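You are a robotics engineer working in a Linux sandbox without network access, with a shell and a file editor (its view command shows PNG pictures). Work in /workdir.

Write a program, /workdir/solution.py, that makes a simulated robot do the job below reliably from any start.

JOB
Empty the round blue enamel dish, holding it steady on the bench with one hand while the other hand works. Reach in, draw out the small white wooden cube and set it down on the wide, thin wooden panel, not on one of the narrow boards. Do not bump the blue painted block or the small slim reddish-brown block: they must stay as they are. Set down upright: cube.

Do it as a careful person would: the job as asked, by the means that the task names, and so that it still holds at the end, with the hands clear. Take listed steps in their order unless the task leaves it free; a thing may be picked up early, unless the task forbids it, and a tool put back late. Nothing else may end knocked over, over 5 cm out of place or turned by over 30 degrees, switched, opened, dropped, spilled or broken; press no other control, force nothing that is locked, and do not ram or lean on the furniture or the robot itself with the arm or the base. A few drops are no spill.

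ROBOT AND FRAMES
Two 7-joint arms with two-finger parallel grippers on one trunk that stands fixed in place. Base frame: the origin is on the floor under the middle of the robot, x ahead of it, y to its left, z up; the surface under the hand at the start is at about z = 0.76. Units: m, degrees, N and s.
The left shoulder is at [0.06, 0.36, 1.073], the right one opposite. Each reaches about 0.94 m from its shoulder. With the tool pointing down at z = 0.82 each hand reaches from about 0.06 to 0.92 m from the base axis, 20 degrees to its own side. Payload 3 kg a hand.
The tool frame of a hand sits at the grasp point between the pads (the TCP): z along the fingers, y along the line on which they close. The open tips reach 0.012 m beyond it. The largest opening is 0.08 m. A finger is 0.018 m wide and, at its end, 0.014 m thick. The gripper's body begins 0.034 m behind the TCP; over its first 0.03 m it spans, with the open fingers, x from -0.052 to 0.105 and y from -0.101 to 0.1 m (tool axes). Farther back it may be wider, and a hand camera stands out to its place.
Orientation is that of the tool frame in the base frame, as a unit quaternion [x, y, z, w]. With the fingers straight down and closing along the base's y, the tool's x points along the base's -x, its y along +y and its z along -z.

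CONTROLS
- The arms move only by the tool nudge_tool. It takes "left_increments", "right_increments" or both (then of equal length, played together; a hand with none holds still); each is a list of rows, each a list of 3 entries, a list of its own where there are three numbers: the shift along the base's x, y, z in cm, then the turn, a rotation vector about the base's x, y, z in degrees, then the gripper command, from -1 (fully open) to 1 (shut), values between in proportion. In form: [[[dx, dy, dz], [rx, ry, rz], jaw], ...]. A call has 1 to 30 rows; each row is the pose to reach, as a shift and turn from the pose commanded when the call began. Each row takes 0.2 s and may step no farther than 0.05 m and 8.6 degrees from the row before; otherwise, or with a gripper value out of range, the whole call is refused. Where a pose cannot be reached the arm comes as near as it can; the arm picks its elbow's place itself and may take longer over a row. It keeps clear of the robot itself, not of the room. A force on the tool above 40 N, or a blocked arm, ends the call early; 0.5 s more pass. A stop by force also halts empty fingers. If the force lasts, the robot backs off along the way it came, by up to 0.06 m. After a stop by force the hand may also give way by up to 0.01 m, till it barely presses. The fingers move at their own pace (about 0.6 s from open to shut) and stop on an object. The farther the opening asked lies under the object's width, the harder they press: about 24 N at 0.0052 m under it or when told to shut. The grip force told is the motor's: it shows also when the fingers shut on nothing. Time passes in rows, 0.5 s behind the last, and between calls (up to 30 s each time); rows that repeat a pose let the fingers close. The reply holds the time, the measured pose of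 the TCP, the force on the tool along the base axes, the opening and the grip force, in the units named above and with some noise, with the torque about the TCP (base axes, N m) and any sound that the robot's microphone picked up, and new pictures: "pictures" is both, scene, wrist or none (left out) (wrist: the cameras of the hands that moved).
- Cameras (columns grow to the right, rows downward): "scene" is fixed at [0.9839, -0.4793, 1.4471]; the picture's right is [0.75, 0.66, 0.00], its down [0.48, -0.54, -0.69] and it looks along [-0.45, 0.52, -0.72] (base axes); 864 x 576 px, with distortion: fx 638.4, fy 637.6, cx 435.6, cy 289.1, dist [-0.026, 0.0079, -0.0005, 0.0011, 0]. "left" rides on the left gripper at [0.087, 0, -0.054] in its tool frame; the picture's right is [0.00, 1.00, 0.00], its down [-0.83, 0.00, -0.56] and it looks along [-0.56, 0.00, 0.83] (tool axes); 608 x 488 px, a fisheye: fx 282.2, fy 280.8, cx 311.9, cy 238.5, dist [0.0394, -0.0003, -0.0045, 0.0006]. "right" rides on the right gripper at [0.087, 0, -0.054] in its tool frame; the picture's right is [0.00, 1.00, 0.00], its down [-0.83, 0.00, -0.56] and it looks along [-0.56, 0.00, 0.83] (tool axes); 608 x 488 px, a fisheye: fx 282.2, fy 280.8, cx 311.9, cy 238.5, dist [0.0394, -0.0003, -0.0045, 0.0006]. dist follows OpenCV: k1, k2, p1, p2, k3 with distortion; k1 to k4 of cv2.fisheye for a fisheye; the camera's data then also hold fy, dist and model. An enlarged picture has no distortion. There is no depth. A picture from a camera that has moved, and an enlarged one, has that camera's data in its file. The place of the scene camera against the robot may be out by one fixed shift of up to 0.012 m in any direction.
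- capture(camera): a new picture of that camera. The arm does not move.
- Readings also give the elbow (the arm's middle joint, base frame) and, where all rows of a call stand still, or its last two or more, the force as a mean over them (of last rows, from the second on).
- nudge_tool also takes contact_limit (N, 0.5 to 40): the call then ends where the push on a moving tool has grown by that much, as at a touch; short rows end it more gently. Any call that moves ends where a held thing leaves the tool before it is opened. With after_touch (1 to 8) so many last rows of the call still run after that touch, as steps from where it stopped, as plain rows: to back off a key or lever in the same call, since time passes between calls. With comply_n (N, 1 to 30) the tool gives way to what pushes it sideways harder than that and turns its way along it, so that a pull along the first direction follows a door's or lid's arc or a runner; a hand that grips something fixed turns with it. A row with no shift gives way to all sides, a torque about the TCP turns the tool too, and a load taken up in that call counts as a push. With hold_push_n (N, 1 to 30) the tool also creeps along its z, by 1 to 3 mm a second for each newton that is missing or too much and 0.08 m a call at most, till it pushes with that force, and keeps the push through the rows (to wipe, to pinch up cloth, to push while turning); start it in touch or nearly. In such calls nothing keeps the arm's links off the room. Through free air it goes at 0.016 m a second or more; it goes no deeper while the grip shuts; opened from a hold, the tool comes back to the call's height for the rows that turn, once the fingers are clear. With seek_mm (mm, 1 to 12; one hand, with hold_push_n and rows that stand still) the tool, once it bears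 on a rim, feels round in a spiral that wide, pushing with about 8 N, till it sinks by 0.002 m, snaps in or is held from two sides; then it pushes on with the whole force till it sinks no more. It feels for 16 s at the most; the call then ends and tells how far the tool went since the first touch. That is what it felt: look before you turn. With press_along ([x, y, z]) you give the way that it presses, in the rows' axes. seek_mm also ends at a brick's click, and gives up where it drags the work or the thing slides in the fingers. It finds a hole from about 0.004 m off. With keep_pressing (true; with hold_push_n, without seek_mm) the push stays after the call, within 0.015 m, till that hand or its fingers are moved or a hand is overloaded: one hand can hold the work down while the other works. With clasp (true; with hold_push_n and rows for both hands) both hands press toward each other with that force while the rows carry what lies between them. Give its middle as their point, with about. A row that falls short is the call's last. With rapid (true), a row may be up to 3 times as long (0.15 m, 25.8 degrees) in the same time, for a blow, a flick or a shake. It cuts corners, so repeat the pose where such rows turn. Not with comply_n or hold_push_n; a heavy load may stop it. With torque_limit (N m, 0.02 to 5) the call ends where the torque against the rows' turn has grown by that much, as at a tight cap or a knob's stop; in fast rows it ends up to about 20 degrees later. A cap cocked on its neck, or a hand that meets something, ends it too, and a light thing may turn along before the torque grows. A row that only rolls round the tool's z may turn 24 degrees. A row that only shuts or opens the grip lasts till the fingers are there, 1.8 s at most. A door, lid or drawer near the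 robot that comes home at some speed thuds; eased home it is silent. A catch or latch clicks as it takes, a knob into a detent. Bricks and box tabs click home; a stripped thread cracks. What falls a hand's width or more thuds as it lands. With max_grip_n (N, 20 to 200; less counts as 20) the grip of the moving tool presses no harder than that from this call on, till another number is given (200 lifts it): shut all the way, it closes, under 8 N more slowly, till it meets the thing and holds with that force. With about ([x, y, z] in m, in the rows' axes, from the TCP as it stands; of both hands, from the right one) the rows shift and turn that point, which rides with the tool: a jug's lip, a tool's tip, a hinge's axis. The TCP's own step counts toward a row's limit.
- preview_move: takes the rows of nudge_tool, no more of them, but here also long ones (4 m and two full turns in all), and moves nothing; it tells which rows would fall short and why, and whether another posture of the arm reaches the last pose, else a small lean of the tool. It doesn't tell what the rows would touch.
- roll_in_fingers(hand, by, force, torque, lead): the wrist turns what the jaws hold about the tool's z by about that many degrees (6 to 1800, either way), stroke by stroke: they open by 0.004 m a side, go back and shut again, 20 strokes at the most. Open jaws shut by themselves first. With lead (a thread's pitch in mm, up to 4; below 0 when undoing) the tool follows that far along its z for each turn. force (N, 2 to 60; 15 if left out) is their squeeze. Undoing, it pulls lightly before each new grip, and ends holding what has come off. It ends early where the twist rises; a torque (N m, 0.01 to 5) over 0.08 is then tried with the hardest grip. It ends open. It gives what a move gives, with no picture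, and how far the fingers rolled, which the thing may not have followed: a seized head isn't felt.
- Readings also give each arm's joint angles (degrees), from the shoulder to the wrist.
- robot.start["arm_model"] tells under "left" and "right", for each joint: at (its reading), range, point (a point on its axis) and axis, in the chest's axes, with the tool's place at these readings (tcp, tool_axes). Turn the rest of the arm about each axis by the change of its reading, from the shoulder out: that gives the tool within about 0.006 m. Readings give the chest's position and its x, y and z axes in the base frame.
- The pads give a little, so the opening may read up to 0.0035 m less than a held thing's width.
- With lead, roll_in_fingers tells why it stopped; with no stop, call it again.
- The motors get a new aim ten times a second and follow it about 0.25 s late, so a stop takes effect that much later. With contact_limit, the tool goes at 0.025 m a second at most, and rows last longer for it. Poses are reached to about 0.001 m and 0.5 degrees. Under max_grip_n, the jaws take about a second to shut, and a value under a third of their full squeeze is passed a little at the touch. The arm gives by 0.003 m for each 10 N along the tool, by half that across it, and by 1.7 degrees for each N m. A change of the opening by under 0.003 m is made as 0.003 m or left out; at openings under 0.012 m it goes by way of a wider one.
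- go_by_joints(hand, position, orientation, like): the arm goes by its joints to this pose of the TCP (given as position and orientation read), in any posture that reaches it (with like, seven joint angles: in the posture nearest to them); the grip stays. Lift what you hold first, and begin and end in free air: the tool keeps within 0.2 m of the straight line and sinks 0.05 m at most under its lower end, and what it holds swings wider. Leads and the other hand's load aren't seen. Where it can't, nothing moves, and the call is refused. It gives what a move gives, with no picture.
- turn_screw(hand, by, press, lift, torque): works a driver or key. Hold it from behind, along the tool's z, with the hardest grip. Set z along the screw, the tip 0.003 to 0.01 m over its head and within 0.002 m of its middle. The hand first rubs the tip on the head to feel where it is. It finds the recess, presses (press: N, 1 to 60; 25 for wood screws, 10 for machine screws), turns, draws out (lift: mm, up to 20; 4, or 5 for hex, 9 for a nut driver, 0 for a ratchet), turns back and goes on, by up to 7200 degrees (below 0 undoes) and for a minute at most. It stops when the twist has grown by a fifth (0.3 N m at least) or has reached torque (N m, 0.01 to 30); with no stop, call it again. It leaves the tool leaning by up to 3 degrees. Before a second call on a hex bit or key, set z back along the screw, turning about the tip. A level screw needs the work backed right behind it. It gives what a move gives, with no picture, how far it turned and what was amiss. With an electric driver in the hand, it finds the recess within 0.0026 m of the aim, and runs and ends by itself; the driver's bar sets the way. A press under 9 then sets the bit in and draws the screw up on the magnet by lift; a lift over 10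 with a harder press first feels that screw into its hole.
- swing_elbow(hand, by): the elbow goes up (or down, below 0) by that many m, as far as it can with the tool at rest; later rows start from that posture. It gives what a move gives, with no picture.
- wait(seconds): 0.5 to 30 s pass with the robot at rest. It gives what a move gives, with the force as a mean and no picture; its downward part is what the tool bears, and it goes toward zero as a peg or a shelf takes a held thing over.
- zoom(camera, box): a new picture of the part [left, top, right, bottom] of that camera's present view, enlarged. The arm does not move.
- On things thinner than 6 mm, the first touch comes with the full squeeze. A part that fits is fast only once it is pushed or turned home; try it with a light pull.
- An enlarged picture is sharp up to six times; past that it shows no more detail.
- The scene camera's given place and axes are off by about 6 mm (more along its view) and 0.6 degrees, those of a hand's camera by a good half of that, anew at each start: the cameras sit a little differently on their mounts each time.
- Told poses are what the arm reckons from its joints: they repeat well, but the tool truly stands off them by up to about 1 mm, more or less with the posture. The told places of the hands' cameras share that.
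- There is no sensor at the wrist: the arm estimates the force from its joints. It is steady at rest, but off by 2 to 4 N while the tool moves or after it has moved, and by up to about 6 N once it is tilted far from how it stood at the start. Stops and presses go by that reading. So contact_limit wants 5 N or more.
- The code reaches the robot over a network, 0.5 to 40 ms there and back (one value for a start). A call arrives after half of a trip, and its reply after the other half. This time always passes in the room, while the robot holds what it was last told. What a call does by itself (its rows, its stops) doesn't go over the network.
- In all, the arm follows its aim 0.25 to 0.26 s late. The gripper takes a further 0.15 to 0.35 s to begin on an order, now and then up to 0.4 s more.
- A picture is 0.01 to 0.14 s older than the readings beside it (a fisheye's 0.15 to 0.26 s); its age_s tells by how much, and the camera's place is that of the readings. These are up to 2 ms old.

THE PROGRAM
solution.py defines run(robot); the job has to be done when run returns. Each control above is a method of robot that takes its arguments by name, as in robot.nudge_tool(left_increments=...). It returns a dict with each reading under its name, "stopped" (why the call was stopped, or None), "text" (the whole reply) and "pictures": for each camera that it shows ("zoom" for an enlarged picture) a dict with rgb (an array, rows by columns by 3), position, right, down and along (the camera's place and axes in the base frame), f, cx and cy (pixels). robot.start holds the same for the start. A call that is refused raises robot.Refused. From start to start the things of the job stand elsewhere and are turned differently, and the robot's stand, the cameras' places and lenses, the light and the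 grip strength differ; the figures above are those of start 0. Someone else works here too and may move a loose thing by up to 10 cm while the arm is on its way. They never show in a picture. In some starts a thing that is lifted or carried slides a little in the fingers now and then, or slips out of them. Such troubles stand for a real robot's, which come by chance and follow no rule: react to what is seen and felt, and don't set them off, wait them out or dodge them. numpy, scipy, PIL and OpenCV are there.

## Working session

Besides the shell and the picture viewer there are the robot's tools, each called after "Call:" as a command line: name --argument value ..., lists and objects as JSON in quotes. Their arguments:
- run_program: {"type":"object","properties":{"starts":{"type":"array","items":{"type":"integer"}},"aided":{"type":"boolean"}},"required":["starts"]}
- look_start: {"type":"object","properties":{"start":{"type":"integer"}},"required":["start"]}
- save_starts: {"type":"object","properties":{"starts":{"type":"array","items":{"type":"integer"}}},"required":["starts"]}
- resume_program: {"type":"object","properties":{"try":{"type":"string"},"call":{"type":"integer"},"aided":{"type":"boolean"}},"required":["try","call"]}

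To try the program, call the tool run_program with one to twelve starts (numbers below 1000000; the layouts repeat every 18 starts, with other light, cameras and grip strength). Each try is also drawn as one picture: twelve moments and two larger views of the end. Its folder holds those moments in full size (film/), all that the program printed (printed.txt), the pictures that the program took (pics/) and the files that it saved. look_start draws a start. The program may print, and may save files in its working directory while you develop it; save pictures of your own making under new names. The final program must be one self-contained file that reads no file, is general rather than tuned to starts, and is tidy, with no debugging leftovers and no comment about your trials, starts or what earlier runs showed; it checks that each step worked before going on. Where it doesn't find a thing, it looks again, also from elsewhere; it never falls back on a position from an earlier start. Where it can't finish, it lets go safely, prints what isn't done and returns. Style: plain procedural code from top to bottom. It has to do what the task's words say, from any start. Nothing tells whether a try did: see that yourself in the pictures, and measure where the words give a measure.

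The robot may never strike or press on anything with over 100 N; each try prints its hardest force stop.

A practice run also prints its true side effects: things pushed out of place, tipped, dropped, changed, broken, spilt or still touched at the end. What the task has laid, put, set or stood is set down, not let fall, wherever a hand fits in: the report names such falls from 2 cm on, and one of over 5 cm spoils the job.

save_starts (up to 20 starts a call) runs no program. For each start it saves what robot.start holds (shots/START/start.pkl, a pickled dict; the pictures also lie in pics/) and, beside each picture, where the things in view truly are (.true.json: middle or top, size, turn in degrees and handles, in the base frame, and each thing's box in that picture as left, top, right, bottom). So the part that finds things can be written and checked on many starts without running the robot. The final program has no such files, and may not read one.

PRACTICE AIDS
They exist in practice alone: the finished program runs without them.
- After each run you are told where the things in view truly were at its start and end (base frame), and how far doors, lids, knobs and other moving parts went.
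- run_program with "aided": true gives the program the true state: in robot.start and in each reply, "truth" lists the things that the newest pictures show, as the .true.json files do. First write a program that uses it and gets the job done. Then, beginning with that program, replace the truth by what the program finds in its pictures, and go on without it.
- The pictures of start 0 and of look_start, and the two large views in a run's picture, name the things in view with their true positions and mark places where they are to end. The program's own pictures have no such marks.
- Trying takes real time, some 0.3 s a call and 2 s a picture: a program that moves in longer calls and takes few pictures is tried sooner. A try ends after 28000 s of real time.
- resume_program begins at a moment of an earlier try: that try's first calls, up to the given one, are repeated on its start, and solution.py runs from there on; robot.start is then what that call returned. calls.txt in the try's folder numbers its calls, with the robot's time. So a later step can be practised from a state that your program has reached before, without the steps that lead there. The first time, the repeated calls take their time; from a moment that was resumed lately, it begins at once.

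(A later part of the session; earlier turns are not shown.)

Call:
run_program --starts '[600,601,602,603,604,605,606,607,608,609,610,611]' --aided false

```text
start 600: the program ran to its end; ended at 59 s after 52 calls; force stops 0; side effects: none; picture: runs/032_start600/film.png
truly, at the start (base frame, m): enamel dish middle [0.519, 0.02, 0.778], turned -90.0 degrees; cube offcut middle [0.52, 0.019, 0.784], turned -90.0 degrees; spare panel top top [0.754, 0.02, 0.778], turned -90.0 degrees; painted offcut middle [0.749, 0.159, 0.793], turned -90.0 degrees; slim offcut middle [0.756, -0.122, 0.788], turned -90.0 degrees; yellow tape lock middle [0.696, -0.245, 0.799], slid to 0.0 (shut 0.0, open 0.01); yellow tape measure middle [0.689, -0.285, 0.795], turned 80.0 degrees; yellow tape hook middle [0.691, -0.273, 0.769], slid to -0.0 (shut 0.0, open 0.554); sanding block middle [0.699, 0.35, 0.775], turned -5.0 degrees; red pencil middle [0.829, -0.33, 0.764], turned -10.0 degrees; small try square middle [0.843, -0.47, 0.765], turned 0.0 degrees; spare panel middle [0.754, 0.02, 0.769], turned -89.0 degrees; front nail middle [0.849, 0.365, 0.818], slid to 0.0 (shut 0.0, open 0.029); felt waxing block middle [0.954, -0.28, 0.774], turned -80.0 degrees; middle nail middle [0.909, 0.365, 0.818], slid to 0.0 (shut 0.0, open 0.029); planed board middle [0.934, 0.02, 0.775], turned -91.0 degrees
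truly, at the end (base frame, m): enamel dish middle [0.519, 0.02, 0.778], turned -90.0 degrees; cube offcut middle [0.708, 0.005, 0.798], turned -93.0 degrees; spare panel top top [0.754, 0.02, 0.778], turned -90.0 degrees; painted offcut middle [0.749, 0.159, 0.793], turned -90.0 degrees; slim offcut middle [0.756, -0.122, 0.788], turned -90.0 degrees; yellow tape lock middle [0.696, -0.245, 0.799], slid to 0.0 (shut 0.0, open 0.01); yellow tape measure middle [0.689, -0.285, 0.795], turned 80.0 degrees; yellow tape hook middle [0.691, -0.273, 0.769], slid to -0.0 (shut 0.0, open 0.554); sanding block middle [0.699, 0.35, 0.775], turned -5.0 degrees; front nail middle [0.849, 0.365, 0.818], slid to 0.0 (shut 0.0, open 0.029); spare panel middle [0.754, 0.02, 0.769], turned -89.0 degrees; red pencil middle [0.829, -0.33, 0.764], turned -10.0 degrees; small try square middle [0.843, -0.47, 0.765], turned 0.0 degrees; middle nail middle [0.909, 0.365, 0.818], slid to 0.0 (shut 0.0, open 0.029); nailed block middle [0.909, 0.365, 0.782], turned 0.0 degrees
truly, parts that move: yellow tape lock slides from 0 (shut) to 10 (open) mm: 0 at the start, 0 to 0 on the way, 0 at the end; yellow tape hook slides from 0 (shut) to 554 (open) mm: -0 at the start, -0 to -0 on the way, -0 at the end; front nail slides from 0 (shut) to 29 (open) mm: 0 at the start, 0 to 0 on the way, 0 at the end; middle nail slides from 0 (shut) to 29 (open) mm: 0 at the start, 0 to 0 on the way, 0 at the end
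The dish is empty and the cube stands upright on the panel.

start 601: the program ran to its end; ended at 59 s after 51 calls; force stops 0; side effects: none; picture: runs/032_start601/film.png
truly, at the start (base frame, m): enamel dish middle [0.481, -0.03, 0.778], turned -90.0 degrees; cube offcut middle [0.482, -0.031, 0.784], turned -90.0 degrees; spare panel top top [0.716, -0.03, 0.778], turned -90.0 degrees; painted offcut middle [0.711, 0.109, 0.793], turned -90.0 degrees; slim offcut middle [0.718, -0.172, 0.788], turned -90.0 degrees; yellow tape lock middle [0.658, -0.295, 0.799], slid to 0.0 (shut 0.0, open 0.01); yellow tape measure middle [0.651, -0.335, 0.795], turned 80.0 degrees; yellow tape hook middle [0.653, -0.323, 0.769], slid to -0.0 (shut 0.0, open 0.554); sanding block middle [0.661, 0.3, 0.775], turned -5.0 degrees; front nail middle [0.811, 0.315, 0.818], slid to 0.0 (shut 0.0, open 0.029); red pencil middle [0.791, -0.38, 0.764], turned -10.0 degrees; spare panel middle [0.716, -0.03, 0.769], turned -89.0 degrees; middle nail middle [0.871, 0.315, 0.818], slid to 0.0 (shut 0.0, open 0.029); small try square middle [0.843, -0.52, 0.765], turned 0.0 degrees; nailed block middle [0.871, 0.315, 0.782], turned 0.0 degrees; back nail middle [0.931, 0.315, 0.818], slid to 0.0 (shut 0.0, open 0.029)
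truly, at the end (base frame, m): enamel dish middle [0.48, -0.031, 0.778], turned -92.0 degrees; cube offcut middle [0.673, -0.04, 0.798], turned -93.0 degrees; spare panel top top [0.716, -0.03, 0.778], turned -90.0 degrees; painted offcut middle [0.711, 0.109, 0.793], turned -90.0 degrees; slim offcut middle [0.718, -0.172, 0.788], turned -90.0 degrees; yellow tape lock middle [0.658, -0.295, 0.799], slid to 0.0 (shut 0.0, open 0.01); yellow tape measure middle [0.651, -0.335, 0.795], turned 80.0 degrees; yellow tape hook middle [0.653, -0.323, 0.769], slid to -0.0 (shut 0.0, open 0.554); sanding block middle [0.661, 0.3, 0.775], turned -5.0 degrees; front nail middle [0.811, 0.315, 0.818], slid to 0.0 (shut 0.0, open 0.029); spare panel middle [0.716, -0.03, 0.769], turned -89.0 degrees; red pencil middle [0.791, -0.38, 0.764], turned -10.0 degrees; middle nail middle [0.871, 0.315, 0.818], slid to 0.0 (shut 0.0, open 0.029); small try square middle [0.843, -0.52, 0.765], turned 0.0 degrees; sundries drawer middle [0.593, -0.01, 0.632], slid to 0.0 (shut 0.0, open 0.32); nailed block middle [0.871, 0.315, 0.782], turned 0.0 degrees
truly, parts that move: yellow tape lock slides from 0 (shut) to 10 (open) mm: 0 at the start, 0 to 0 on the way, 0 at the end; yellow tape hook slides from 0 (shut) to 554 (open) mm: -0 at the start, -0 to -0 on the way, -0 at the end; front nail slides from 0 (shut) to 29 (open) mm: 0 at the start, 0 to 0 on the way, 0 at the end; middle nail slides from 0 (shut) to 29 (open) mm: 0 at the start, 0 to 0 on the way, 0 at the end; back nail slides from 0 (shut) to 29 (open) mm: 0 at the start, 0 to 0 on the way, 0 at the end; sundries drawer slides from 0 (shut) to 320 (open) mm: 0 at the start, 0 to 0 on the way, 0 at the end
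The dish is empty and the cube stands upright on the panel.

start 602: the program ran to its end; ended at 60 s after 51 calls; force stops 0; side effects: none; picture: runs/032_start602/film.png
truly, at the start (base frame, m): enamel dish middle [0.6, 0.06, 0.778], turned -90.0 degrees; cube offcut middle [0.601, 0.059, 0.784], turned -90.0 degrees; spare panel top top [0.835, 0.06, 0.778], turned -90.0 degrees; painted offcut middle [0.83, 0.199, 0.793], turned -90.0 degrees; slim offcut middle [0.837, -0.082, 0.788], turned -90.0 degrees; yellow tape lock middle [0.777, -0.205, 0.799], slid to 0.0 (shut 0.0, open 0.01); yellow tape measure middle [0.77, -0.245, 0.795], turned 80.0 degrees; sundries drawer middle [0.643, 0.04, 0.632], slid to 0.0 (shut 0.0, open 0.32)
truly, at the end (base frame, m): enamel dish middle [0.597, 0.061, 0.778], turned -92.0 degrees; cube offcut middle [0.792, 0.05, 0.798], turned -109.0 degrees; spare panel top top [0.835, 0.06, 0.778], turned -90.0 degrees; painted offcut middle [0.83, 0.199, 0.793], turned -90.0 degrees; slim offcut middle [0.837, -0.082, 0.788], turned -90.0 degrees; yellow tape lock middle [0.777, -0.205, 0.799], slid to 0.0 (shut 0.0, open 0.01); yellow tape measure middle [0.77, -0.245, 0.795], turned 80.0 degrees; yellow tape hook middle [0.772, -0.233, 0.769], slid to -0.0 (shut 0.0, open 0.554); sanding block middle [0.78, 0.39, 0.775], turned -5.0 degrees; front nail middle [0.93, 0.405, 0.818], slid to 0.0 (shut 0.0, open 0.029); spare panel middle [0.835, 0.06, 0.769], turned -89.0 degrees; red pencil middle [0.91, -0.29, 0.764], turned -10.0 degrees; small try square middle [0.893, -0.47, 0.765], turned 0.0 degrees; middle nail middle [0.99, 0.405, 0.818], slid to 0.0 (shut 0.0, open 0.029); nailed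 block middle [0.99, 0.405, 0.782], turned 0.0 degrees
truly, parts that move: yellow tape lock slides from 0 (shut) to 10 (open) mm: 0 at the start, 0 to 0 on the way, 0 at the end; sundries drawer slides from 0 (shut) to 320 (open) mm: 0 at the start, 0 to 0 on the way, 0 at the end; front nail slides from 0 (shut) to 29 (open) mm: 0 at the start, 0 to 0 on the way, 0 at the end; tool drawer slides from 0 (shut) to 320 (open) mm: 0 at the start, 0 to 0 on the way, 0 at the end; middle nail slides from 0 (shut) to 29 (open) mm: 0 at the start, 0 to 0 on the way, 0 at the end; yellow tape hook slides from 0 (shut) to 554 (open) mm: -0 at the start, -0 to -0 on the way, -0 at the end
The dish is empty and the cube stands upright on the panel.

start 603: the program ran to its end; ended at 61 s after 54 calls; force stops 0; side effects: none; picture: runs/032_start603/film.png
truly, at the start (base frame, m): enamel dish middle [0.5, 0.071, 0.778], turned -90.0 degrees; cube offcut middle [0.501, 0.07, 0.784], turned -90.0 degrees; spare panel top top [0.735, 0.071, 0.778], turned -90.0 degrees; painted offcut middle [0.73, 0.21, 0.793], turned -90.0 degrees; slim offcut middle [0.737, -0.071, 0.788], turned -90.0 degrees; yellow tape lock middle [0.677, -0.194, 0.799], slid to 0.0 (shut 0.0, open 0.01); yellow tape measure middle [0.67, -0.234, 0.795], turned 80.0 degrees; yellow tape hook middle [0.672, -0.222, 0.769], slid to -0.0 (shut 0.0, open 0.554); spare panel middle [0.735, 0.071, 0.769], turned -89.0 degrees; red pencil middle [0.81, -0.279, 0.764], turned -10.0 degrees; sanding block middle [0.68, 0.401, 0.775], turned -5.0 degrees; felt waxing block middle [0.935, -0.229, 0.774], turned -80.0 degrees; planed board middle [0.915, 0.071, 0.775], turned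 -91.0 degrees; small try square middle [0.793, -0.47, 0.765], turned 0.0 degrees; sundries drawer middle [0.543, 0.04, 0.632], slid to 0.0 (shut 0.0, open 0.32)
truly, at the end (base frame, m): enamel dish middle [0.498, 0.072, 0.778], turned -91.0 degrees; cube offcut middle [0.69, 0.056, 0.798], turned -93.0 degrees; spare panel top top [0.735, 0.071, 0.778], turned -90.0 degrees; painted offcut middle [0.73, 0.21, 0.793], turned -90.0 degrees; slim offcut middle [0.737, -0.071, 0.788], turned -90.0 degrees; yellow tape lock middle [0.677, -0.194, 0.799], slid to 0.0 (shut 0.0, open 0.01); yellow tape measure middle [0.67, -0.234, 0.795], turned 80.0 degrees; yellow tape hook middle [0.672, -0.222, 0.769], slid to -0.0 (shut 0.0, open 0.554); sanding block middle [0.68, 0.401, 0.775], turned -5.0 degrees; front nail middle [0.83, 0.416, 0.818], slid to 0.0 (shut 0.0, open 0.029); spare panel middle [0.735, 0.071, 0.769], turned -89.0 degrees; red pencil middle [0.81, -0.279, 0.764], turned -10.0 degrees; middle nail middle [0.89, 0.416, 0.818], slid to 0.0 (shut 0.0, open 0.029); small try square middle [0.793, -0.47, 0.765], turned 0.0 degrees; nailed block middle [0.89, 0.416, 0.782], turned 0.0 degrees
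truly, parts that move: yellow tape lock slides from 0 (shut) to 10 (open) mm: 0 at the start, 0 to 0 on the way, 0 at the end; yellow tape hook slides from 0 (shut) to 554 (open) mm: -0 at the start, -0 to -0 on the way, -0 at the end; sundries drawer slides from 0 (shut) to 320 (open) mm: 0 at the start, 0 to 0 on the way, 0 at the end; front nail slides from 0 (shut) to 29 (open) mm: 0 at the start, 0 to 0 on the way, 0 at the end; tool drawer slides from 0 (shut) to 320 (open) mm: 0 at the start, 0 to 0 on the way, 0 at the end; middle nail slides from 0 (shut) to 29 (open) mm: 0 at the start, 0 to 0 on the way, 0 at the end
The dish is empty and the cube stands upright on the panel.

start 604: the program ran to its end; ended at 60 s after 51 calls; force stops 0; side effects: none; picture: runs/032_start604/film.png
truly, at the start (base frame, m): enamel dish middle [0.55, -0.025, 0.778], turned -90.0 degrees; cube offcut middle [0.551, -0.026, 0.784], turned -90.0 degrees; spare panel top top [0.785, -0.025, 0.778], turned -90.0 degrees; painted offcut middle [0.78, 0.114, 0.793], turned -90.0 degrees; slim offcut middle [0.787, -0.167, 0.788], turned -90.0 degrees; yellow tape lock middle [0.727, -0.29, 0.799], slid to 0.0 (shut 0.0, open 0.01); yellow tape measure middle [0.72, -0.33, 0.795], turned 80.0 degrees; sanding block middle [0.73, 0.305, 0.775], turned -5.0 degrees; yellow tape hook middle [0.722, -0.318, 0.769], slid to -0.0 (shut 0.0, open 0.554); spare panel middle [0.785, -0.025, 0.769], turned -89.0 degrees; small try square middle [0.843, -0.47, 0.765], turned 0.0 degrees; sundries drawer middle [0.593, 0.04, 0.632], slid to 0.0 (shut 0.0, open 0.32); front nail middle [0.88, 0.32, 0.818], slid to 0.0 (shut 0.0, open 0.029)
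truly, at the end (base frame, m): enamel dish middle [0.548, -0.024, 0.778], turned -92.0 degrees; cube offcut middle [0.739, -0.034, 0.798], turned -94.0 degrees; spare panel top top [0.785, -0.025, 0.778], turned -90.0 degrees; painted offcut middle [0.78, 0.114, 0.793], turned -90.0 degrees; slim offcut middle [0.787, -0.167, 0.788], turned -90.0 degrees; yellow tape lock middle [0.727, -0.29, 0.799], slid to 0.0 (shut 0.0, open 0.01); yellow tape measure middle [0.72, -0.33, 0.795], turned 80.0 degrees; yellow tape hook middle [0.722, -0.318, 0.769], slid to -0.0 (shut 0.0, open 0.554); sanding block middle [0.73, 0.305, 0.775], turned -5.0 degrees; small try square middle [0.843, -0.47, 0.765], turned 0.0 degrees; front nail middle [0.88, 0.32, 0.818], slid to 0.0 (shut 0.0, open 0.029); spare panel middle [0.785, -0.025, 0.769], turned -89.0 degrees; red pencil middle [0.86, -0.375, 0.764], turned -10.0 degrees; middle nail middle [0.94, 0.32, 0.818], slid to 0.0 (shut 0.0, open 0.029); nailed block middle [0.94, 0.32, 0.782], turned 0.0 degrees
truly, parts that move: yellow tape lock slides from 0 (shut) to 10 (open) mm: 0 at the start, 0 to 0 on the way, 0 at the end; yellow tape hook slides from 0 (shut) to 554 (open) mm: -0 at the start, -0 to -0 on the way, -0 at the end; sundries drawer slides from 0 (shut) to 320 (open) mm: 0 at the start, 0 to 0 on the way, 0 at the end; front nail slides from 0 (shut) to 29 (open) mm: 0 at the start, 0 to 0 on the way, 0 at the end; middle nail slides from 0 (shut) to 29 (open) mm: 0 at the start, 0 to 0 on the way, 0 at the end
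The dish is empty and the cube stands upright on the panel.

start 605: the program ran to its end; ended at 188 s after 161 calls; force stops 0; side effects: none; picture: runs/032_start605/film.png
truly, at the start (base frame, m): enamel dish middle [0.498, 0.07, 0.778], turned -90.0 degrees; cube offcut middle [0.499, 0.069, 0.784], turned -90.0 degrees; spare panel top top [0.733, 0.07, 0.778], turned -90.0 degrees; painted offcut middle [0.728, 0.209, 0.793], turned -90.0 degrees; slim offcut middle [0.735, -0.072, 0.788], turned -90.0 degrees; sanding block middle [0.678, 0.4, 0.775], turned -5.0 degrees; yellow tape lock middle [0.675, -0.195, 0.799], slid to 0.0 (shut 0.0, open 0.01); yellow tape measure middle [0.668, -0.235, 0.795], turned 80.0 degrees; yellow tape hook middle [0.67, -0.223, 0.769], slid to -0.0 (shut 0.0, open 0.554); front nail middle [0.828, 0.415, 0.818], slid to 0.0 (shut 0.0, open 0.029); middle nail middle [0.888, 0.415, 0.818], slid to 0.0 (shut 0.0, open 0.029); red pencil middle [0.808, -0.28, 0.764], turned -10.0 degrees; nailed block middle [0.888, 0.415, 0.782], turned 0.0 degrees; spare panel middle [0.733, 0.07, 0.769], turned -89.0 degrees
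truly, at the end (base frame, m): enamel dish middle [0.497, 0.07, 0.778], turned -92.0 degrees; cube offcut middle [0.691, 0.058, 0.798], turned -92.0 degrees; spare panel top top [0.733, 0.07, 0.778], turned -90.0 degrees; painted offcut middle [0.728, 0.209, 0.793], turned -90.0 degrees; slim offcut middle [0.735, -0.072, 0.788], turned -90.0 degrees; yellow tape lock middle [0.675, -0.195, 0.799], slid to 0.0 (shut 0.0, open 0.01); yellow tape measure middle [0.668, -0.235, 0.795], turned 80.0 degrees; yellow tape hook middle [0.67, -0.223, 0.769], slid to -0.0 (shut 0.0, open 0.554); sanding block middle [0.678, 0.4, 0.775], turned -5.0 degrees; front nail middle [0.828, 0.415, 0.818], slid to 0.0 (shut 0.0, open 0.029); spare panel middle [0.733, 0.07, 0.769], turned -89.0 degrees; red pencil middle [0.808, -0.28, 0.764], turned -10.0 degrees; middle nail middle [0.888, 0.415, 0.818], slid to 0.0 (shut 0.0, open 0.029); nailed block middle [0.888, 0.415, 0.782], turned 0.0 degrees; sundries drawer middle [0.643, 0.09, 0.632], slid to 0.0 (shut 0.0, open 0.32)
truly, parts that move: yellow tape lock slides from 0 (shut) to 10 (open) mm: 0 at the start, 0 to 0 on the way, 0 at the end; yellow tape hook slides from 0 (shut) to 554 (open) mm: -0 at the start, -0 to -0 on the way, -0 at the end; front nail slides from 0 (shut) to 29 (open) mm: 0 at the start, 0 to 0 on the way, 0 at the end; middle nail slides from 0 (shut) to 29 (open) mm: 0 at the start, 0 to 0 on the way, 0 at the end; sundries drawer slides from 0 (shut) to 320 (open) mm: 0 at the start, 0 to 0 on the way, 0 at the end
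Trying again: the right hand fell short of its pose (stopped in row 4 (right hand): the held thing left the tool; the commanded pose is now the measured one)
Trying again: the right hand fell short of its pose (stopped in row 7 (right hand): the held thing left the tool; the commanded pose is now the measured one)
Trying again: the right hand fell short of its pose (stopped in row 3 (right hand): the held thing left the tool; the commanded pose is now the measured one)
Trying again: the right hand fell short of its pose (stopped in row 8 (right hand): the held thing left the tool; the commanded pose is now the measured one)
The dish is empty and the cube stands upright on the panel.

start 606: the program ran to its end; ended at 61 s after 51 calls; force stops 0; side effects: none; picture: runs/032_start606/film.png
truly, at the start (base frame, m): enamel dish middle [0.453, 0.02, 0.778], turned -90.0 degrees; cube offcut middle [0.454, 0.019, 0.784], turned -90.0 degrees; spare panel top top [0.688, 0.02, 0.778], turned -90.0 degrees; painted offcut middle [0.683, 0.159, 0.793], turned -90.0 degrees; slim offcut middle [0.69, -0.122, 0.788], turned -90.0 degrees; sanding block middle [0.633, 0.35, 0.775], turned -5.0 degrees; front nail middle [0.783, 0.365, 0.818], slid to 0.0 (shut 0.0, open 0.029); yellow tape lock middle [0.63, -0.245, 0.799], slid to 0.0 (shut 0.0, open 0.01); yellow tape measure middle [0.623, -0.285, 0.795], turned 80.0 degrees; yellow tape hook middle [0.625, -0.273, 0.769], slid to -0.0 (shut 0.0, open 0.554); middle nail middle [0.843, 0.365, 0.818], slid to 0.0 (shut 0.0, open 0.029); nailed block middle [0.843, 0.365, 0.782], turned 0.0 degrees; spare panel middle [0.688, 0.02, 0.769], turned -89.0 degrees; back nail middle [0.903,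 0.365, 0.818], slid to 0.0 (shut 0.0, open 0.029); hammer middle [0.763, 0.5, 0.776], turned 3.0 degrees; red pencil middle [0.763, -0.33, 0.764], turned -10.0 degrees
truly, at the end (base frame, m): enamel dish middle [0.452, 0.02, 0.778], turned -92.0 degrees; cube offcut middle [0.647, 0.011, 0.798], turned -93.0 degrees; spare panel top top [0.688, 0.02, 0.778], turned -90.0 degrees; painted offcut middle [0.683, 0.159, 0.793], turned -90.0 degrees; slim offcut middle [0.69, -0.122, 0.788], turned -90.0 degrees; yellow tape lock middle [0.63, -0.245, 0.799], slid to 0.0 (shut 0.0, open 0.01); yellow tape measure middle [0.623, -0.285, 0.795], turned 80.0 degrees; yellow tape hook middle [0.625, -0.273, 0.769], slid to -0.0 (shut 0.0, open 0.554); sanding block middle [0.633, 0.35, 0.775], turned -5.0 degrees; front nail middle [0.783, 0.365, 0.818], slid to 0.0 (shut 0.0, open 0.029); spare panel middle [0.688, 0.02, 0.769], turned -89.0 degrees; red pencil middle [0.763, -0.33, 0.764], turned -10.0 degrees; small try square middle [0.793, -0.47, 0.765], turned 0.0 degrees; middle nail middle [0.843, 0.365, 0.818], slid to 0.0 (shut 0.0, open 0.029); nailed block middle [0.843, 0.365, 0.782], turned 0.0 degrees
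truly, parts that move: front nail slides from 0 (shut) to 29 (open) mm: 0 at the start, 0 to 0 on the way, 0 at the end; yellow tape lock slides from 0 (shut) to 10 (open) mm: 0 at the start, 0 to 0 on the way, 0 at the end; yellow tape hook slides from 0 (shut) to 554 (open) mm: -0 at the start, -0 to -0 on the way, -0 at the end; middle nail slides from 0 (shut) to 29 (open) mm: 0 at the start, 0 to 0 on the way, 0 at the end; back nail slides from 0 (shut) to 29 (open) mm: 0 at the start, 0 to 0 on the way, 0 at the end; sundries drawer slides from 0 (shut) to 320 (open) mm: 0 at the start, 0 to 0 on the way, 0 at the end; tool drawer slides from 0 (shut) to 320 (open) mm: 0 at the start, 0 to 0 on the way, 0 at the end
The dish is empty and the cube stands upright on the panel.

start 607: the program ran to its end; ended at 61 s after 51 calls; force stops 0; side effects: none; picture: runs/032_start607/film.png
truly, at the start (base frame, m): enamel dish middle [0.6, -0.023, 0.778], turned -90.0 degrees; cube offcut middle [0.601, -0.024, 0.784], turned -90.0 degrees; spare panel top top [0.835, -0.023, 0.778], turned -90.0 degrees; painted offcut middle [0.83, 0.116, 0.793], turned -90.0 degrees; slim offcut middle [0.837, -0.165, 0.788], turned -90.0 degrees; yellow tape lock middle [0.777, -0.288, 0.799], slid to 0.0 (shut 0.0, open 0.01); yellow tape measure middle [0.77, -0.328, 0.795], turned 80.0 degrees; sanding block middle [0.78, 0.307, 0.775], turned -5.0 degrees; yellow tape hook middle [0.772, -0.316, 0.769], slid to -0.0 (shut 0.0, open 0.554); small try square middle [0.893, -0.47, 0.765], turned 0.0 degrees; spare panel middle [0.835, -0.023, 0.769], turned -89.0 degrees; front nail middle [0.93, 0.322, 0.818], slid to 0.0 (shut 0.0, open 0.029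); sundries drawer middle [0.643, 0.04, 0.632], slid to 0.0 (shut 0.0, open 0.32)
truly, at the end (base frame, m): enamel dish middle [0.599, -0.023, 0.778], turned -91.0 degrees; cube offcut middle [0.789, -0.044, 0.798], turned -93.0 degrees; spare panel top top [0.835, -0.023, 0.778], turned -90.0 degrees; painted offcut middle [0.83, 0.116, 0.793], turned -90.0 degrees; slim offcut middle [0.837, -0.165, 0.788], turned -90.0 degrees; yellow tape lock middle [0.777, -0.288, 0.799], slid to 0.0 (shut 0.0, open 0.01); yellow tape measure middle [0.77, -0.328, 0.795], turned 80.0 degrees; yellow tape hook middle [0.772, -0.316, 0.769], slid to -0.0 (shut 0.0, open 0.554); sanding block middle [0.78, 0.307, 0.775], turned -5.0 degrees; small try square middle [0.893, -0.47, 0.765], turned 0.0 degrees; front nail middle [0.93, 0.322, 0.818], slid to 0.0 (shut 0.0, open 0.029); spare panel middle [0.835, -0.023, 0.769], turned -89.0 degrees; red pencil middle [0.91, -0.373, 0.764], turned -10.0 degrees; middle nail middle [0.99, 0.322, 0.818], slid to 0.0 (shut 0.0, open 0.029); nailed block middle [0.99, 0.322, 0.782], turned 0.0 degrees
truly, parts that move: yellow tape lock slides from 0 (shut) to 10 (open) mm: 0 at the start, 0 to 0 on the way, 0 at the end; yellow tape hook slides from 0 (shut) to 554 (open) mm: -0 at the start, -0 to -0 on the way, -0 at the end; front nail slides from 0 (shut) to 29 (open) mm: 0 at the start, 0 to 0 on the way, 0 at the end; sundries drawer slides from 0 (shut) to 320 (open) mm: 0 at the start, 0 to 0 on the way, 0 at the end; middle nail slides from 0 (shut) to 29 (open) mm: 0 at the start, 0 to 0 on the way, 0 at the end
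The dish is empty and the cube stands upright on the panel.

start 608: the program ran to its end; ended at 59 s after 51 calls; force stops 0; side effects: none; picture: runs/032_start608/film.png
truly, at the start (base frame, m): enamel dish middle [0.436, 0.02, 0.778], turned -90.0 degrees; cube offcut middle [0.437, 0.019, 0.784], turned -90.0 degrees; spare panel top top [0.671, 0.02, 0.778], turned -90.0 degrees; painted offcut middle [0.666, 0.159, 0.793], turned -90.0 degrees; slim offcut middle [0.673, -0.122, 0.788], turned -90.0 degrees; yellow tape lock middle [0.613, -0.245, 0.799], slid to 0.0 (shut 0.0, open 0.01); yellow tape measure middle [0.606, -0.285, 0.795], turned 80.0 degrees; yellow tape hook middle [0.608, -0.273, 0.769], slid to -0.0 (shut 0.0, open 0.554); sanding block middle [0.616, 0.35, 0.775], turned -5.0 degrees; red pencil middle [0.746, -0.33, 0.764], turned -10.0 degrees; spare panel middle [0.671, 0.02, 0.769], turned -89.0 degrees; front nail middle [0.766, 0.365, 0.818], slid to 0.0 (shut 0.0, open 0.029); small try square middle [0.793, -0.47, 0.765], turned 0.0 degrees; felt waxing block middle [0.871, -0.28, 0.774], turned -80.0 degrees
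truly, at the end (base frame, m): enamel dish middle [0.434, 0.021, 0.778], turned -92.0 degrees; cube offcut middle [0.626, 0.01, 0.798], turned -93.0 degrees; spare panel top top [0.671, 0.02, 0.778], turned -90.0 degrees; painted offcut middle [0.666, 0.159, 0.793], turned -90.0 degrees; slim offcut middle [0.673, -0.122, 0.788], turned -90.0 degrees; yellow tape lock middle [0.613, -0.245, 0.799], slid to 0.0 (shut 0.0, open 0.01); yellow tape measure middle [0.606, -0.285, 0.795], turned 80.0 degrees; yellow tape hook middle [0.608, -0.273, 0.769], slid to -0.0 (shut 0.0, open 0.554); sanding block middle [0.616, 0.35, 0.775], turned -5.0 degrees; front nail middle [0.766, 0.365, 0.818], slid to 0.0 (shut 0.0, open 0.029); spare panel middle [0.671, 0.02, 0.769], turned -89.0 degrees; red pencil middle [0.746, -0.33, 0.764], turned -10.0 degrees; middle nail middle [0.826, 0.365, 0.818], slid to 0.0 (shut 0.0, open 0.029); small try square middle [0.793, -0.47, 0.765], turned 0.0 degrees; sundries drawer middle [0.543, 0.04, 0.632], slid to 0.0 (shut 0.0, open 0.32); nailed block middle [0.826, 0.365, 0.782], turned 0.0 degrees
truly, parts that move: yellow tape lock slides from 0 (shut) to 10 (open) mm: 0 at the start, 0 to 0 on the way, 0 at the end; yellow tape hook slides from 0 (shut) to 554 (open) mm: -0 at the start, -0 to -0 on the way, -0 at the end; front nail slides from 0 (shut) to 29 (open) mm: 0 at the start, 0 to 0 on the way, 0 at the end; middle nail slides from 0 (shut) to 29 (open) mm: 0 at the start, 0 to 0 on the way, 0 at the end; sundries drawer slides from 0 (shut) to 320 (open) mm: 0 at the start, 0 to 0 on the way, 0 at the end
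The dish is empty and the cube stands upright on the panel.

start 609: the program ran to its end; ended at 63 s after 54 calls; force stops 0; side effects: none; picture: runs/032_start609/film.png
truly, at the start (base frame, m): enamel dish middle [0.453, 0.07, 0.778], turned -90.0 degrees; cube offcut middle [0.454, 0.069, 0.784], turned -90.0 degrees; spare panel top top [0.688, 0.07, 0.778], turned -90.0 degrees; painted offcut middle [0.683, 0.209, 0.793], turned -90.0 degrees; slim offcut middle [0.69, -0.072, 0.788], turned -90.0 degrees; yellow tape lock middle [0.63, -0.195, 0.799], slid to 0.0 (shut 0.0, open 0.01); yellow tape measure middle [0.623, -0.235, 0.795], turned 80.0 degrees; yellow tape hook middle [0.625, -0.223, 0.769], slid to -0.0 (shut 0.0, open 0.554); red pencil middle [0.763, -0.28, 0.764], turned -10.0 degrees; sanding block middle [0.633, 0.4, 0.775], turned -5.0 degrees; spare panel middle [0.688, 0.07, 0.769], turned -89.0 degrees; felt waxing block middle [0.888, -0.23, 0.774], turned -80.0 degrees; planed board middle [0.868, 0.07, 0.775], turned -91.0 degrees; front nail middle [0.783, 0.415, 0.818], slid to 0.0 (shut 0.0, open 0.029); small try square middle [0.843, -0.42, 0.765], turned 0.0 degrees; wax tin middle [0.983, -0.24, 0.775], turned -90.0 degrees
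truly, at the end (base frame, m): enamel dish middle [0.451, 0.07, 0.778], turned -91.0 degrees; cube offcut middle [0.645, 0.059, 0.798], turned -94.0 degrees; spare panel top top [0.688, 0.07, 0.778], turned -90.0 degrees; painted offcut middle [0.683, 0.209, 0.793], turned -90.0 degrees; slim offcut middle [0.69, -0.072, 0.788], turned -90.0 degrees; yellow tape lock middle [0.63, -0.195, 0.799], slid to 0.0 (shut 0.0, open 0.01); yellow tape measure middle [0.623, -0.235, 0.795], turned 80.0 degrees; yellow tape hook middle [0.625, -0.223, 0.769], slid to -0.0 (shut 0.0, open 0.554); sanding block middle [0.633, 0.4, 0.775], turned -5.0 degrees; front nail middle [0.783, 0.415, 0.818], slid to 0.0 (shut 0.0, open 0.029); spare panel middle [0.688, 0.07, 0.769], turned -89.0 degrees; red pencil middle [0.763, -0.28, 0.764], turned -10.0 degrees; middle nail middle [0.843, 0.415, 0.818], slid to 0.0 (shut 0.0, open 0.029); nailed block middle [0.843, 0.415, 0.782], turned 0.0 degrees; sundries drawer middle [0.593, 0.09, 0.632], slid to 0.0 (shut 0.0, open 0.32)
truly, parts that move: yellow tape lock slides from 0 (shut) to 10 (open) mm: 0 at the start, 0 to 0 on the way, 0 at the end; yellow tape hook slides from 0 (shut) to 554 (open) mm: -0 at the start, -0 to -0 on the way, -0 at the end; front nail slides from 0 (shut) to 29 (open) mm: 0 at the start, 0 to 0 on the way, 0 at the end; middle nail slides from 0 (shut) to 29 (open) mm: 0 at the start, 0 to 0 on the way, 0 at the end; sundries drawer slides from 0 (shut) to 320 (open) mm: 0 at the start, 0 to 0 on the way, 0 at the end
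The dish is empty and the cube stands upright on the panel.

start 610: the program ran to its end; ended at 61 s after 54 calls; force stops 0; side effects: none; picture: runs/032_start610/film.png
truly, at the start (base frame, m): enamel dish middle [0.473, 0.02, 0.778], turned -90.0 degrees; cube offcut middle [0.474, 0.019, 0.784], turned -90.0 degrees; spare panel top top [0.708, 0.02, 0.778], turned -90.0 degrees; painted offcut middle [0.703, 0.159, 0.793], turned -90.0 degrees; slim offcut middle [0.71, -0.122, 0.788], turned -90.0 degrees; yellow tape lock middle [0.65, -0.245, 0.799], slid to 0.0 (shut 0.0, open 0.01); yellow tape measure middle [0.643, -0.285, 0.795], turned 80.0 degrees; yellow tape hook middle [0.645, -0.273, 0.769], slid to -0.0 (shut 0.0, open 0.554); sanding block middle [0.653, 0.35, 0.775], turned -5.0 degrees; red pencil middle [0.783, -0.33, 0.764], turned -10.0 degrees; front nail middle [0.803, 0.365, 0.818], slid to 0.0 (shut 0.0, open 0.029); small try square middle [0.843, -0.47, 0.765], turned 0.0 degrees; spare panel middle [0.708, 0.02, 0.769], turned -89.0 degrees; middle nail middle [0.863, 0.365, 0.818], slid to 0.0 (shut 0.0, open 0.029); felt waxing block middle [0.908, -0.28, 0.774], turned -80.0 degrees; nailed block middle [0.863, 0.365, 0.782], turned 0.0 degrees
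truly, at the end (base frame, m): enamel dish middle [0.471, 0.02, 0.778], turned -92.0 degrees; cube offcut middle [0.661, 0.005, 0.798], turned -93.0 degrees; spare panel top top [0.708, 0.02, 0.778], turned -90.0 degrees; painted offcut middle [0.703, 0.159, 0.793], turned -90.0 degrees; slim offcut middle [0.71, -0.122, 0.788], turned -90.0 degrees; yellow tape lock middle [0.65, -0.245, 0.799], slid to 0.0 (shut 0.0, open 0.01); yellow tape measure middle [0.643, -0.285, 0.795], turned 80.0 degrees; yellow tape hook middle [0.645, -0.273, 0.769], slid to -0.0 (shut 0.0, open 0.554); sanding block middle [0.653, 0.35, 0.775], turned -5.0 degrees; front nail middle [0.803, 0.365, 0.818], slid to 0.0 (shut 0.0, open 0.029); spare panel middle [0.708, 0.02, 0.769], turned -89.0 degrees; red pencil middle [0.783, -0.33, 0.764], turned -10.0 degrees; middle nail middle [0.863, 0.365, 0.818], slid to 0.0 (shut 0.0, open 0.029); small try square middle [0.843, -0.47, 0.765], turned 0.0 degrees; sundries drawer middle [0.593, 0.04, 0.632], slid to 0.0 (shut 0.0, open 0.32); nailed block middle [0.863, 0.365, 0.782], turned 0.0 degrees
truly, parts that move: yellow tape lock slides from 0 (shut) to 10 (open) mm: 0 at the start, 0 to 0 on the way, 0 at the end; yellow tape hook slides from 0 (shut) to 554 (open) mm: -0 at the start, -0 to -0 on the way, -0 at the end; front nail slides from 0 (shut) to 29 (open) mm: 0 at the start, 0 to 0 on the way, 0 at the end; middle nail slides from 0 (shut) to 29 (open) mm: 0 at the start, 0 to 0 on the way, 0 at the end; back nail slides from 0 (shut) to 29 (open) mm: 0 at the start, 0 to 0 on the way, 0 at the end; sundries drawer slides from 0 (shut) to 320 (open) mm: 0 at the start, 0 to 0 on the way, 0 at the end
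The dish is empty and the cube stands upright on the panel.

start 611: the program ran to its end; ended at 59 s after 51 calls; force stops 0; side effects: none; picture: runs/032_start611/film.png
truly, at the start (base frame, m): enamel dish middle [0.466, 0.02, 0.778], turned -90.0 degrees; cube offcut middle [0.467, 0.019, 0.784], turned -90.0 degrees; spare panel top top [0.701, 0.02, 0.778], turned -90.0 degrees; painted offcut middle [0.696, 0.159, 0.793], turned -90.0 degrees; slim offcut middle [0.703, -0.122, 0.788], turned -90.0 degrees; yellow tape lock middle [0.643, -0.245, 0.799], slid to 0.0 (shut 0.0, open 0.01); yellow tape measure middle [0.636, -0.285, 0.795], turned 80.0 degrees; sanding block middle [0.646, 0.35, 0.775], turned -5.0 degrees; yellow tape hook middle [0.638, -0.273, 0.769], slid to -0.0 (shut 0.0, open 0.554); spare panel middle [0.701, 0.02, 0.769], turned -89.0 degrees; front nail middle [0.796, 0.365, 0.818], slid to 0.0 (shut 0.0, open 0.029); sundries drawer middle [0.543, 0.04, 0.632], slid to 0.0 (shut 0.0, open 0.32)
truly, at the end (base frame, m): enamel dish middle [0.464, 0.02, 0.778], turned -92.0 degrees; cube offcut middle [0.656, 0.006, 0.798], turned -93.0 degrees; spare panel top top [0.701, 0.02, 0.778], turned -90.0 degrees; painted offcut middle [0.696, 0.159, 0.793], turned -90.0 degrees; slim offcut middle [0.703, -0.122, 0.788], turned -90.0 degrees; yellow tape lock middle [0.643, -0.245, 0.799], slid to 0.0 (shut 0.0, open 0.01); yellow tape measure middle [0.636, -0.285, 0.795], turned 80.0 degrees; yellow tape hook middle [0.638, -0.273, 0.769], slid to -0.0 (shut 0.0, open 0.554); sanding block middle [0.646, 0.35, 0.775], turned -5.0 degrees; front nail middle [0.796, 0.365, 0.818], slid to 0.0 (shut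 0.0, open 0.029); spare panel middle [0.701, 0.02, 0.769], turned -89.0 degrees; red pencil middle [0.776, -0.33, 0.764], turned -10.0 degrees; small try square middle [0.793, -0.47, 0.765], turned 0.0 degrees; middle nail middle [0.856, 0.365, 0.818], slid to 0.0 (shut 0.0, open 0.029); nailed block middle [0.856, 0.365, 0.782], turned 0.0 degrees
truly, parts that move: yellow tape lock slides from 0 (shut) to 10 (open) mm: 0 at the start, 0 to 0 on the way, 0 at the end; yellow tape hook slides from 0 (shut) to 554 (open) mm: -0 at the start, -0 to -0 on the way, -0 at the end; front nail slides from 0 (shut) to 29 (open) mm: 0 at the start, 0 to 0 on the way, 0 at the end; sundries drawer slides from 0 (shut) to 320 (open) mm: 0 at the start, 0 to 0 on the way, 0 at the end; middle nail slides from 0 (shut) to 29 (open) mm: 0 at the start, 0 to 0 on the way, 0 at the end; tool drawer slides from 0 (shut) to 320 (open) mm: 0 at the start, 0 to 0 on the way, 0 at the end
The dish is empty and the cube stands upright on the panel.
```

View /workdir/runs/032_start605/film.png

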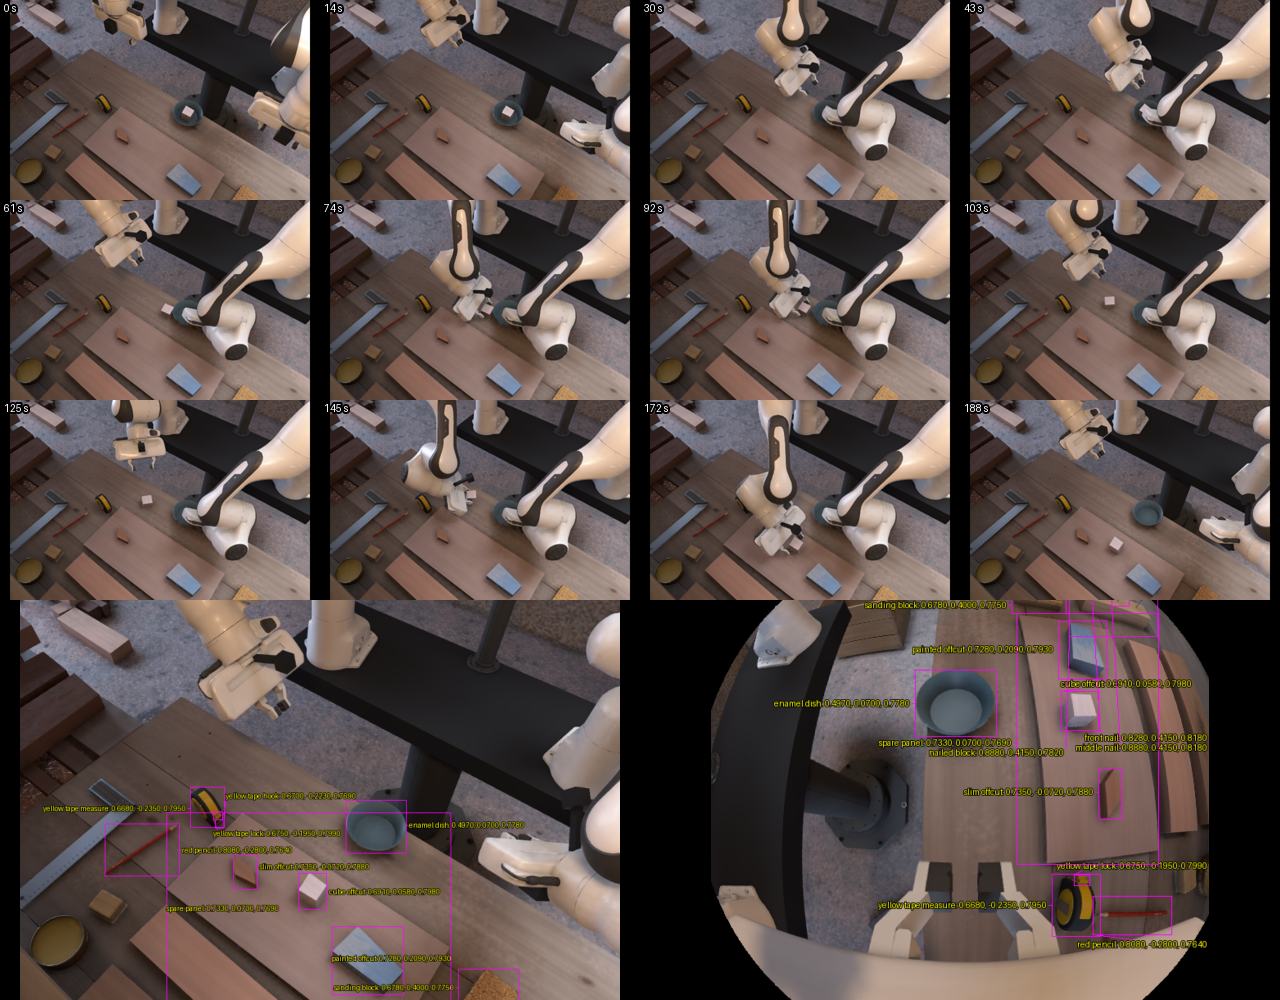

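```bash
cd /workdir && cmp solution.py runs/032_start605/solution.py && cmp solution.py keep/v4.py && echo "same file as tried"; grep -nE "open\(|pickle|truth|DEV|fuzz|start ?[0-9]" solution.py; grep -n "^ *#" solution.py
```

```text
same file as tried
32:# ---------------------------------------------------------------- geometry
84:# ---------------------------------------------------------------- pictures
309:# ---------------------------------------------------------------- planning
537:# ---------------------------------------------------------------- moving and looking
686:# ---------------------------------------------------------------- the job
```

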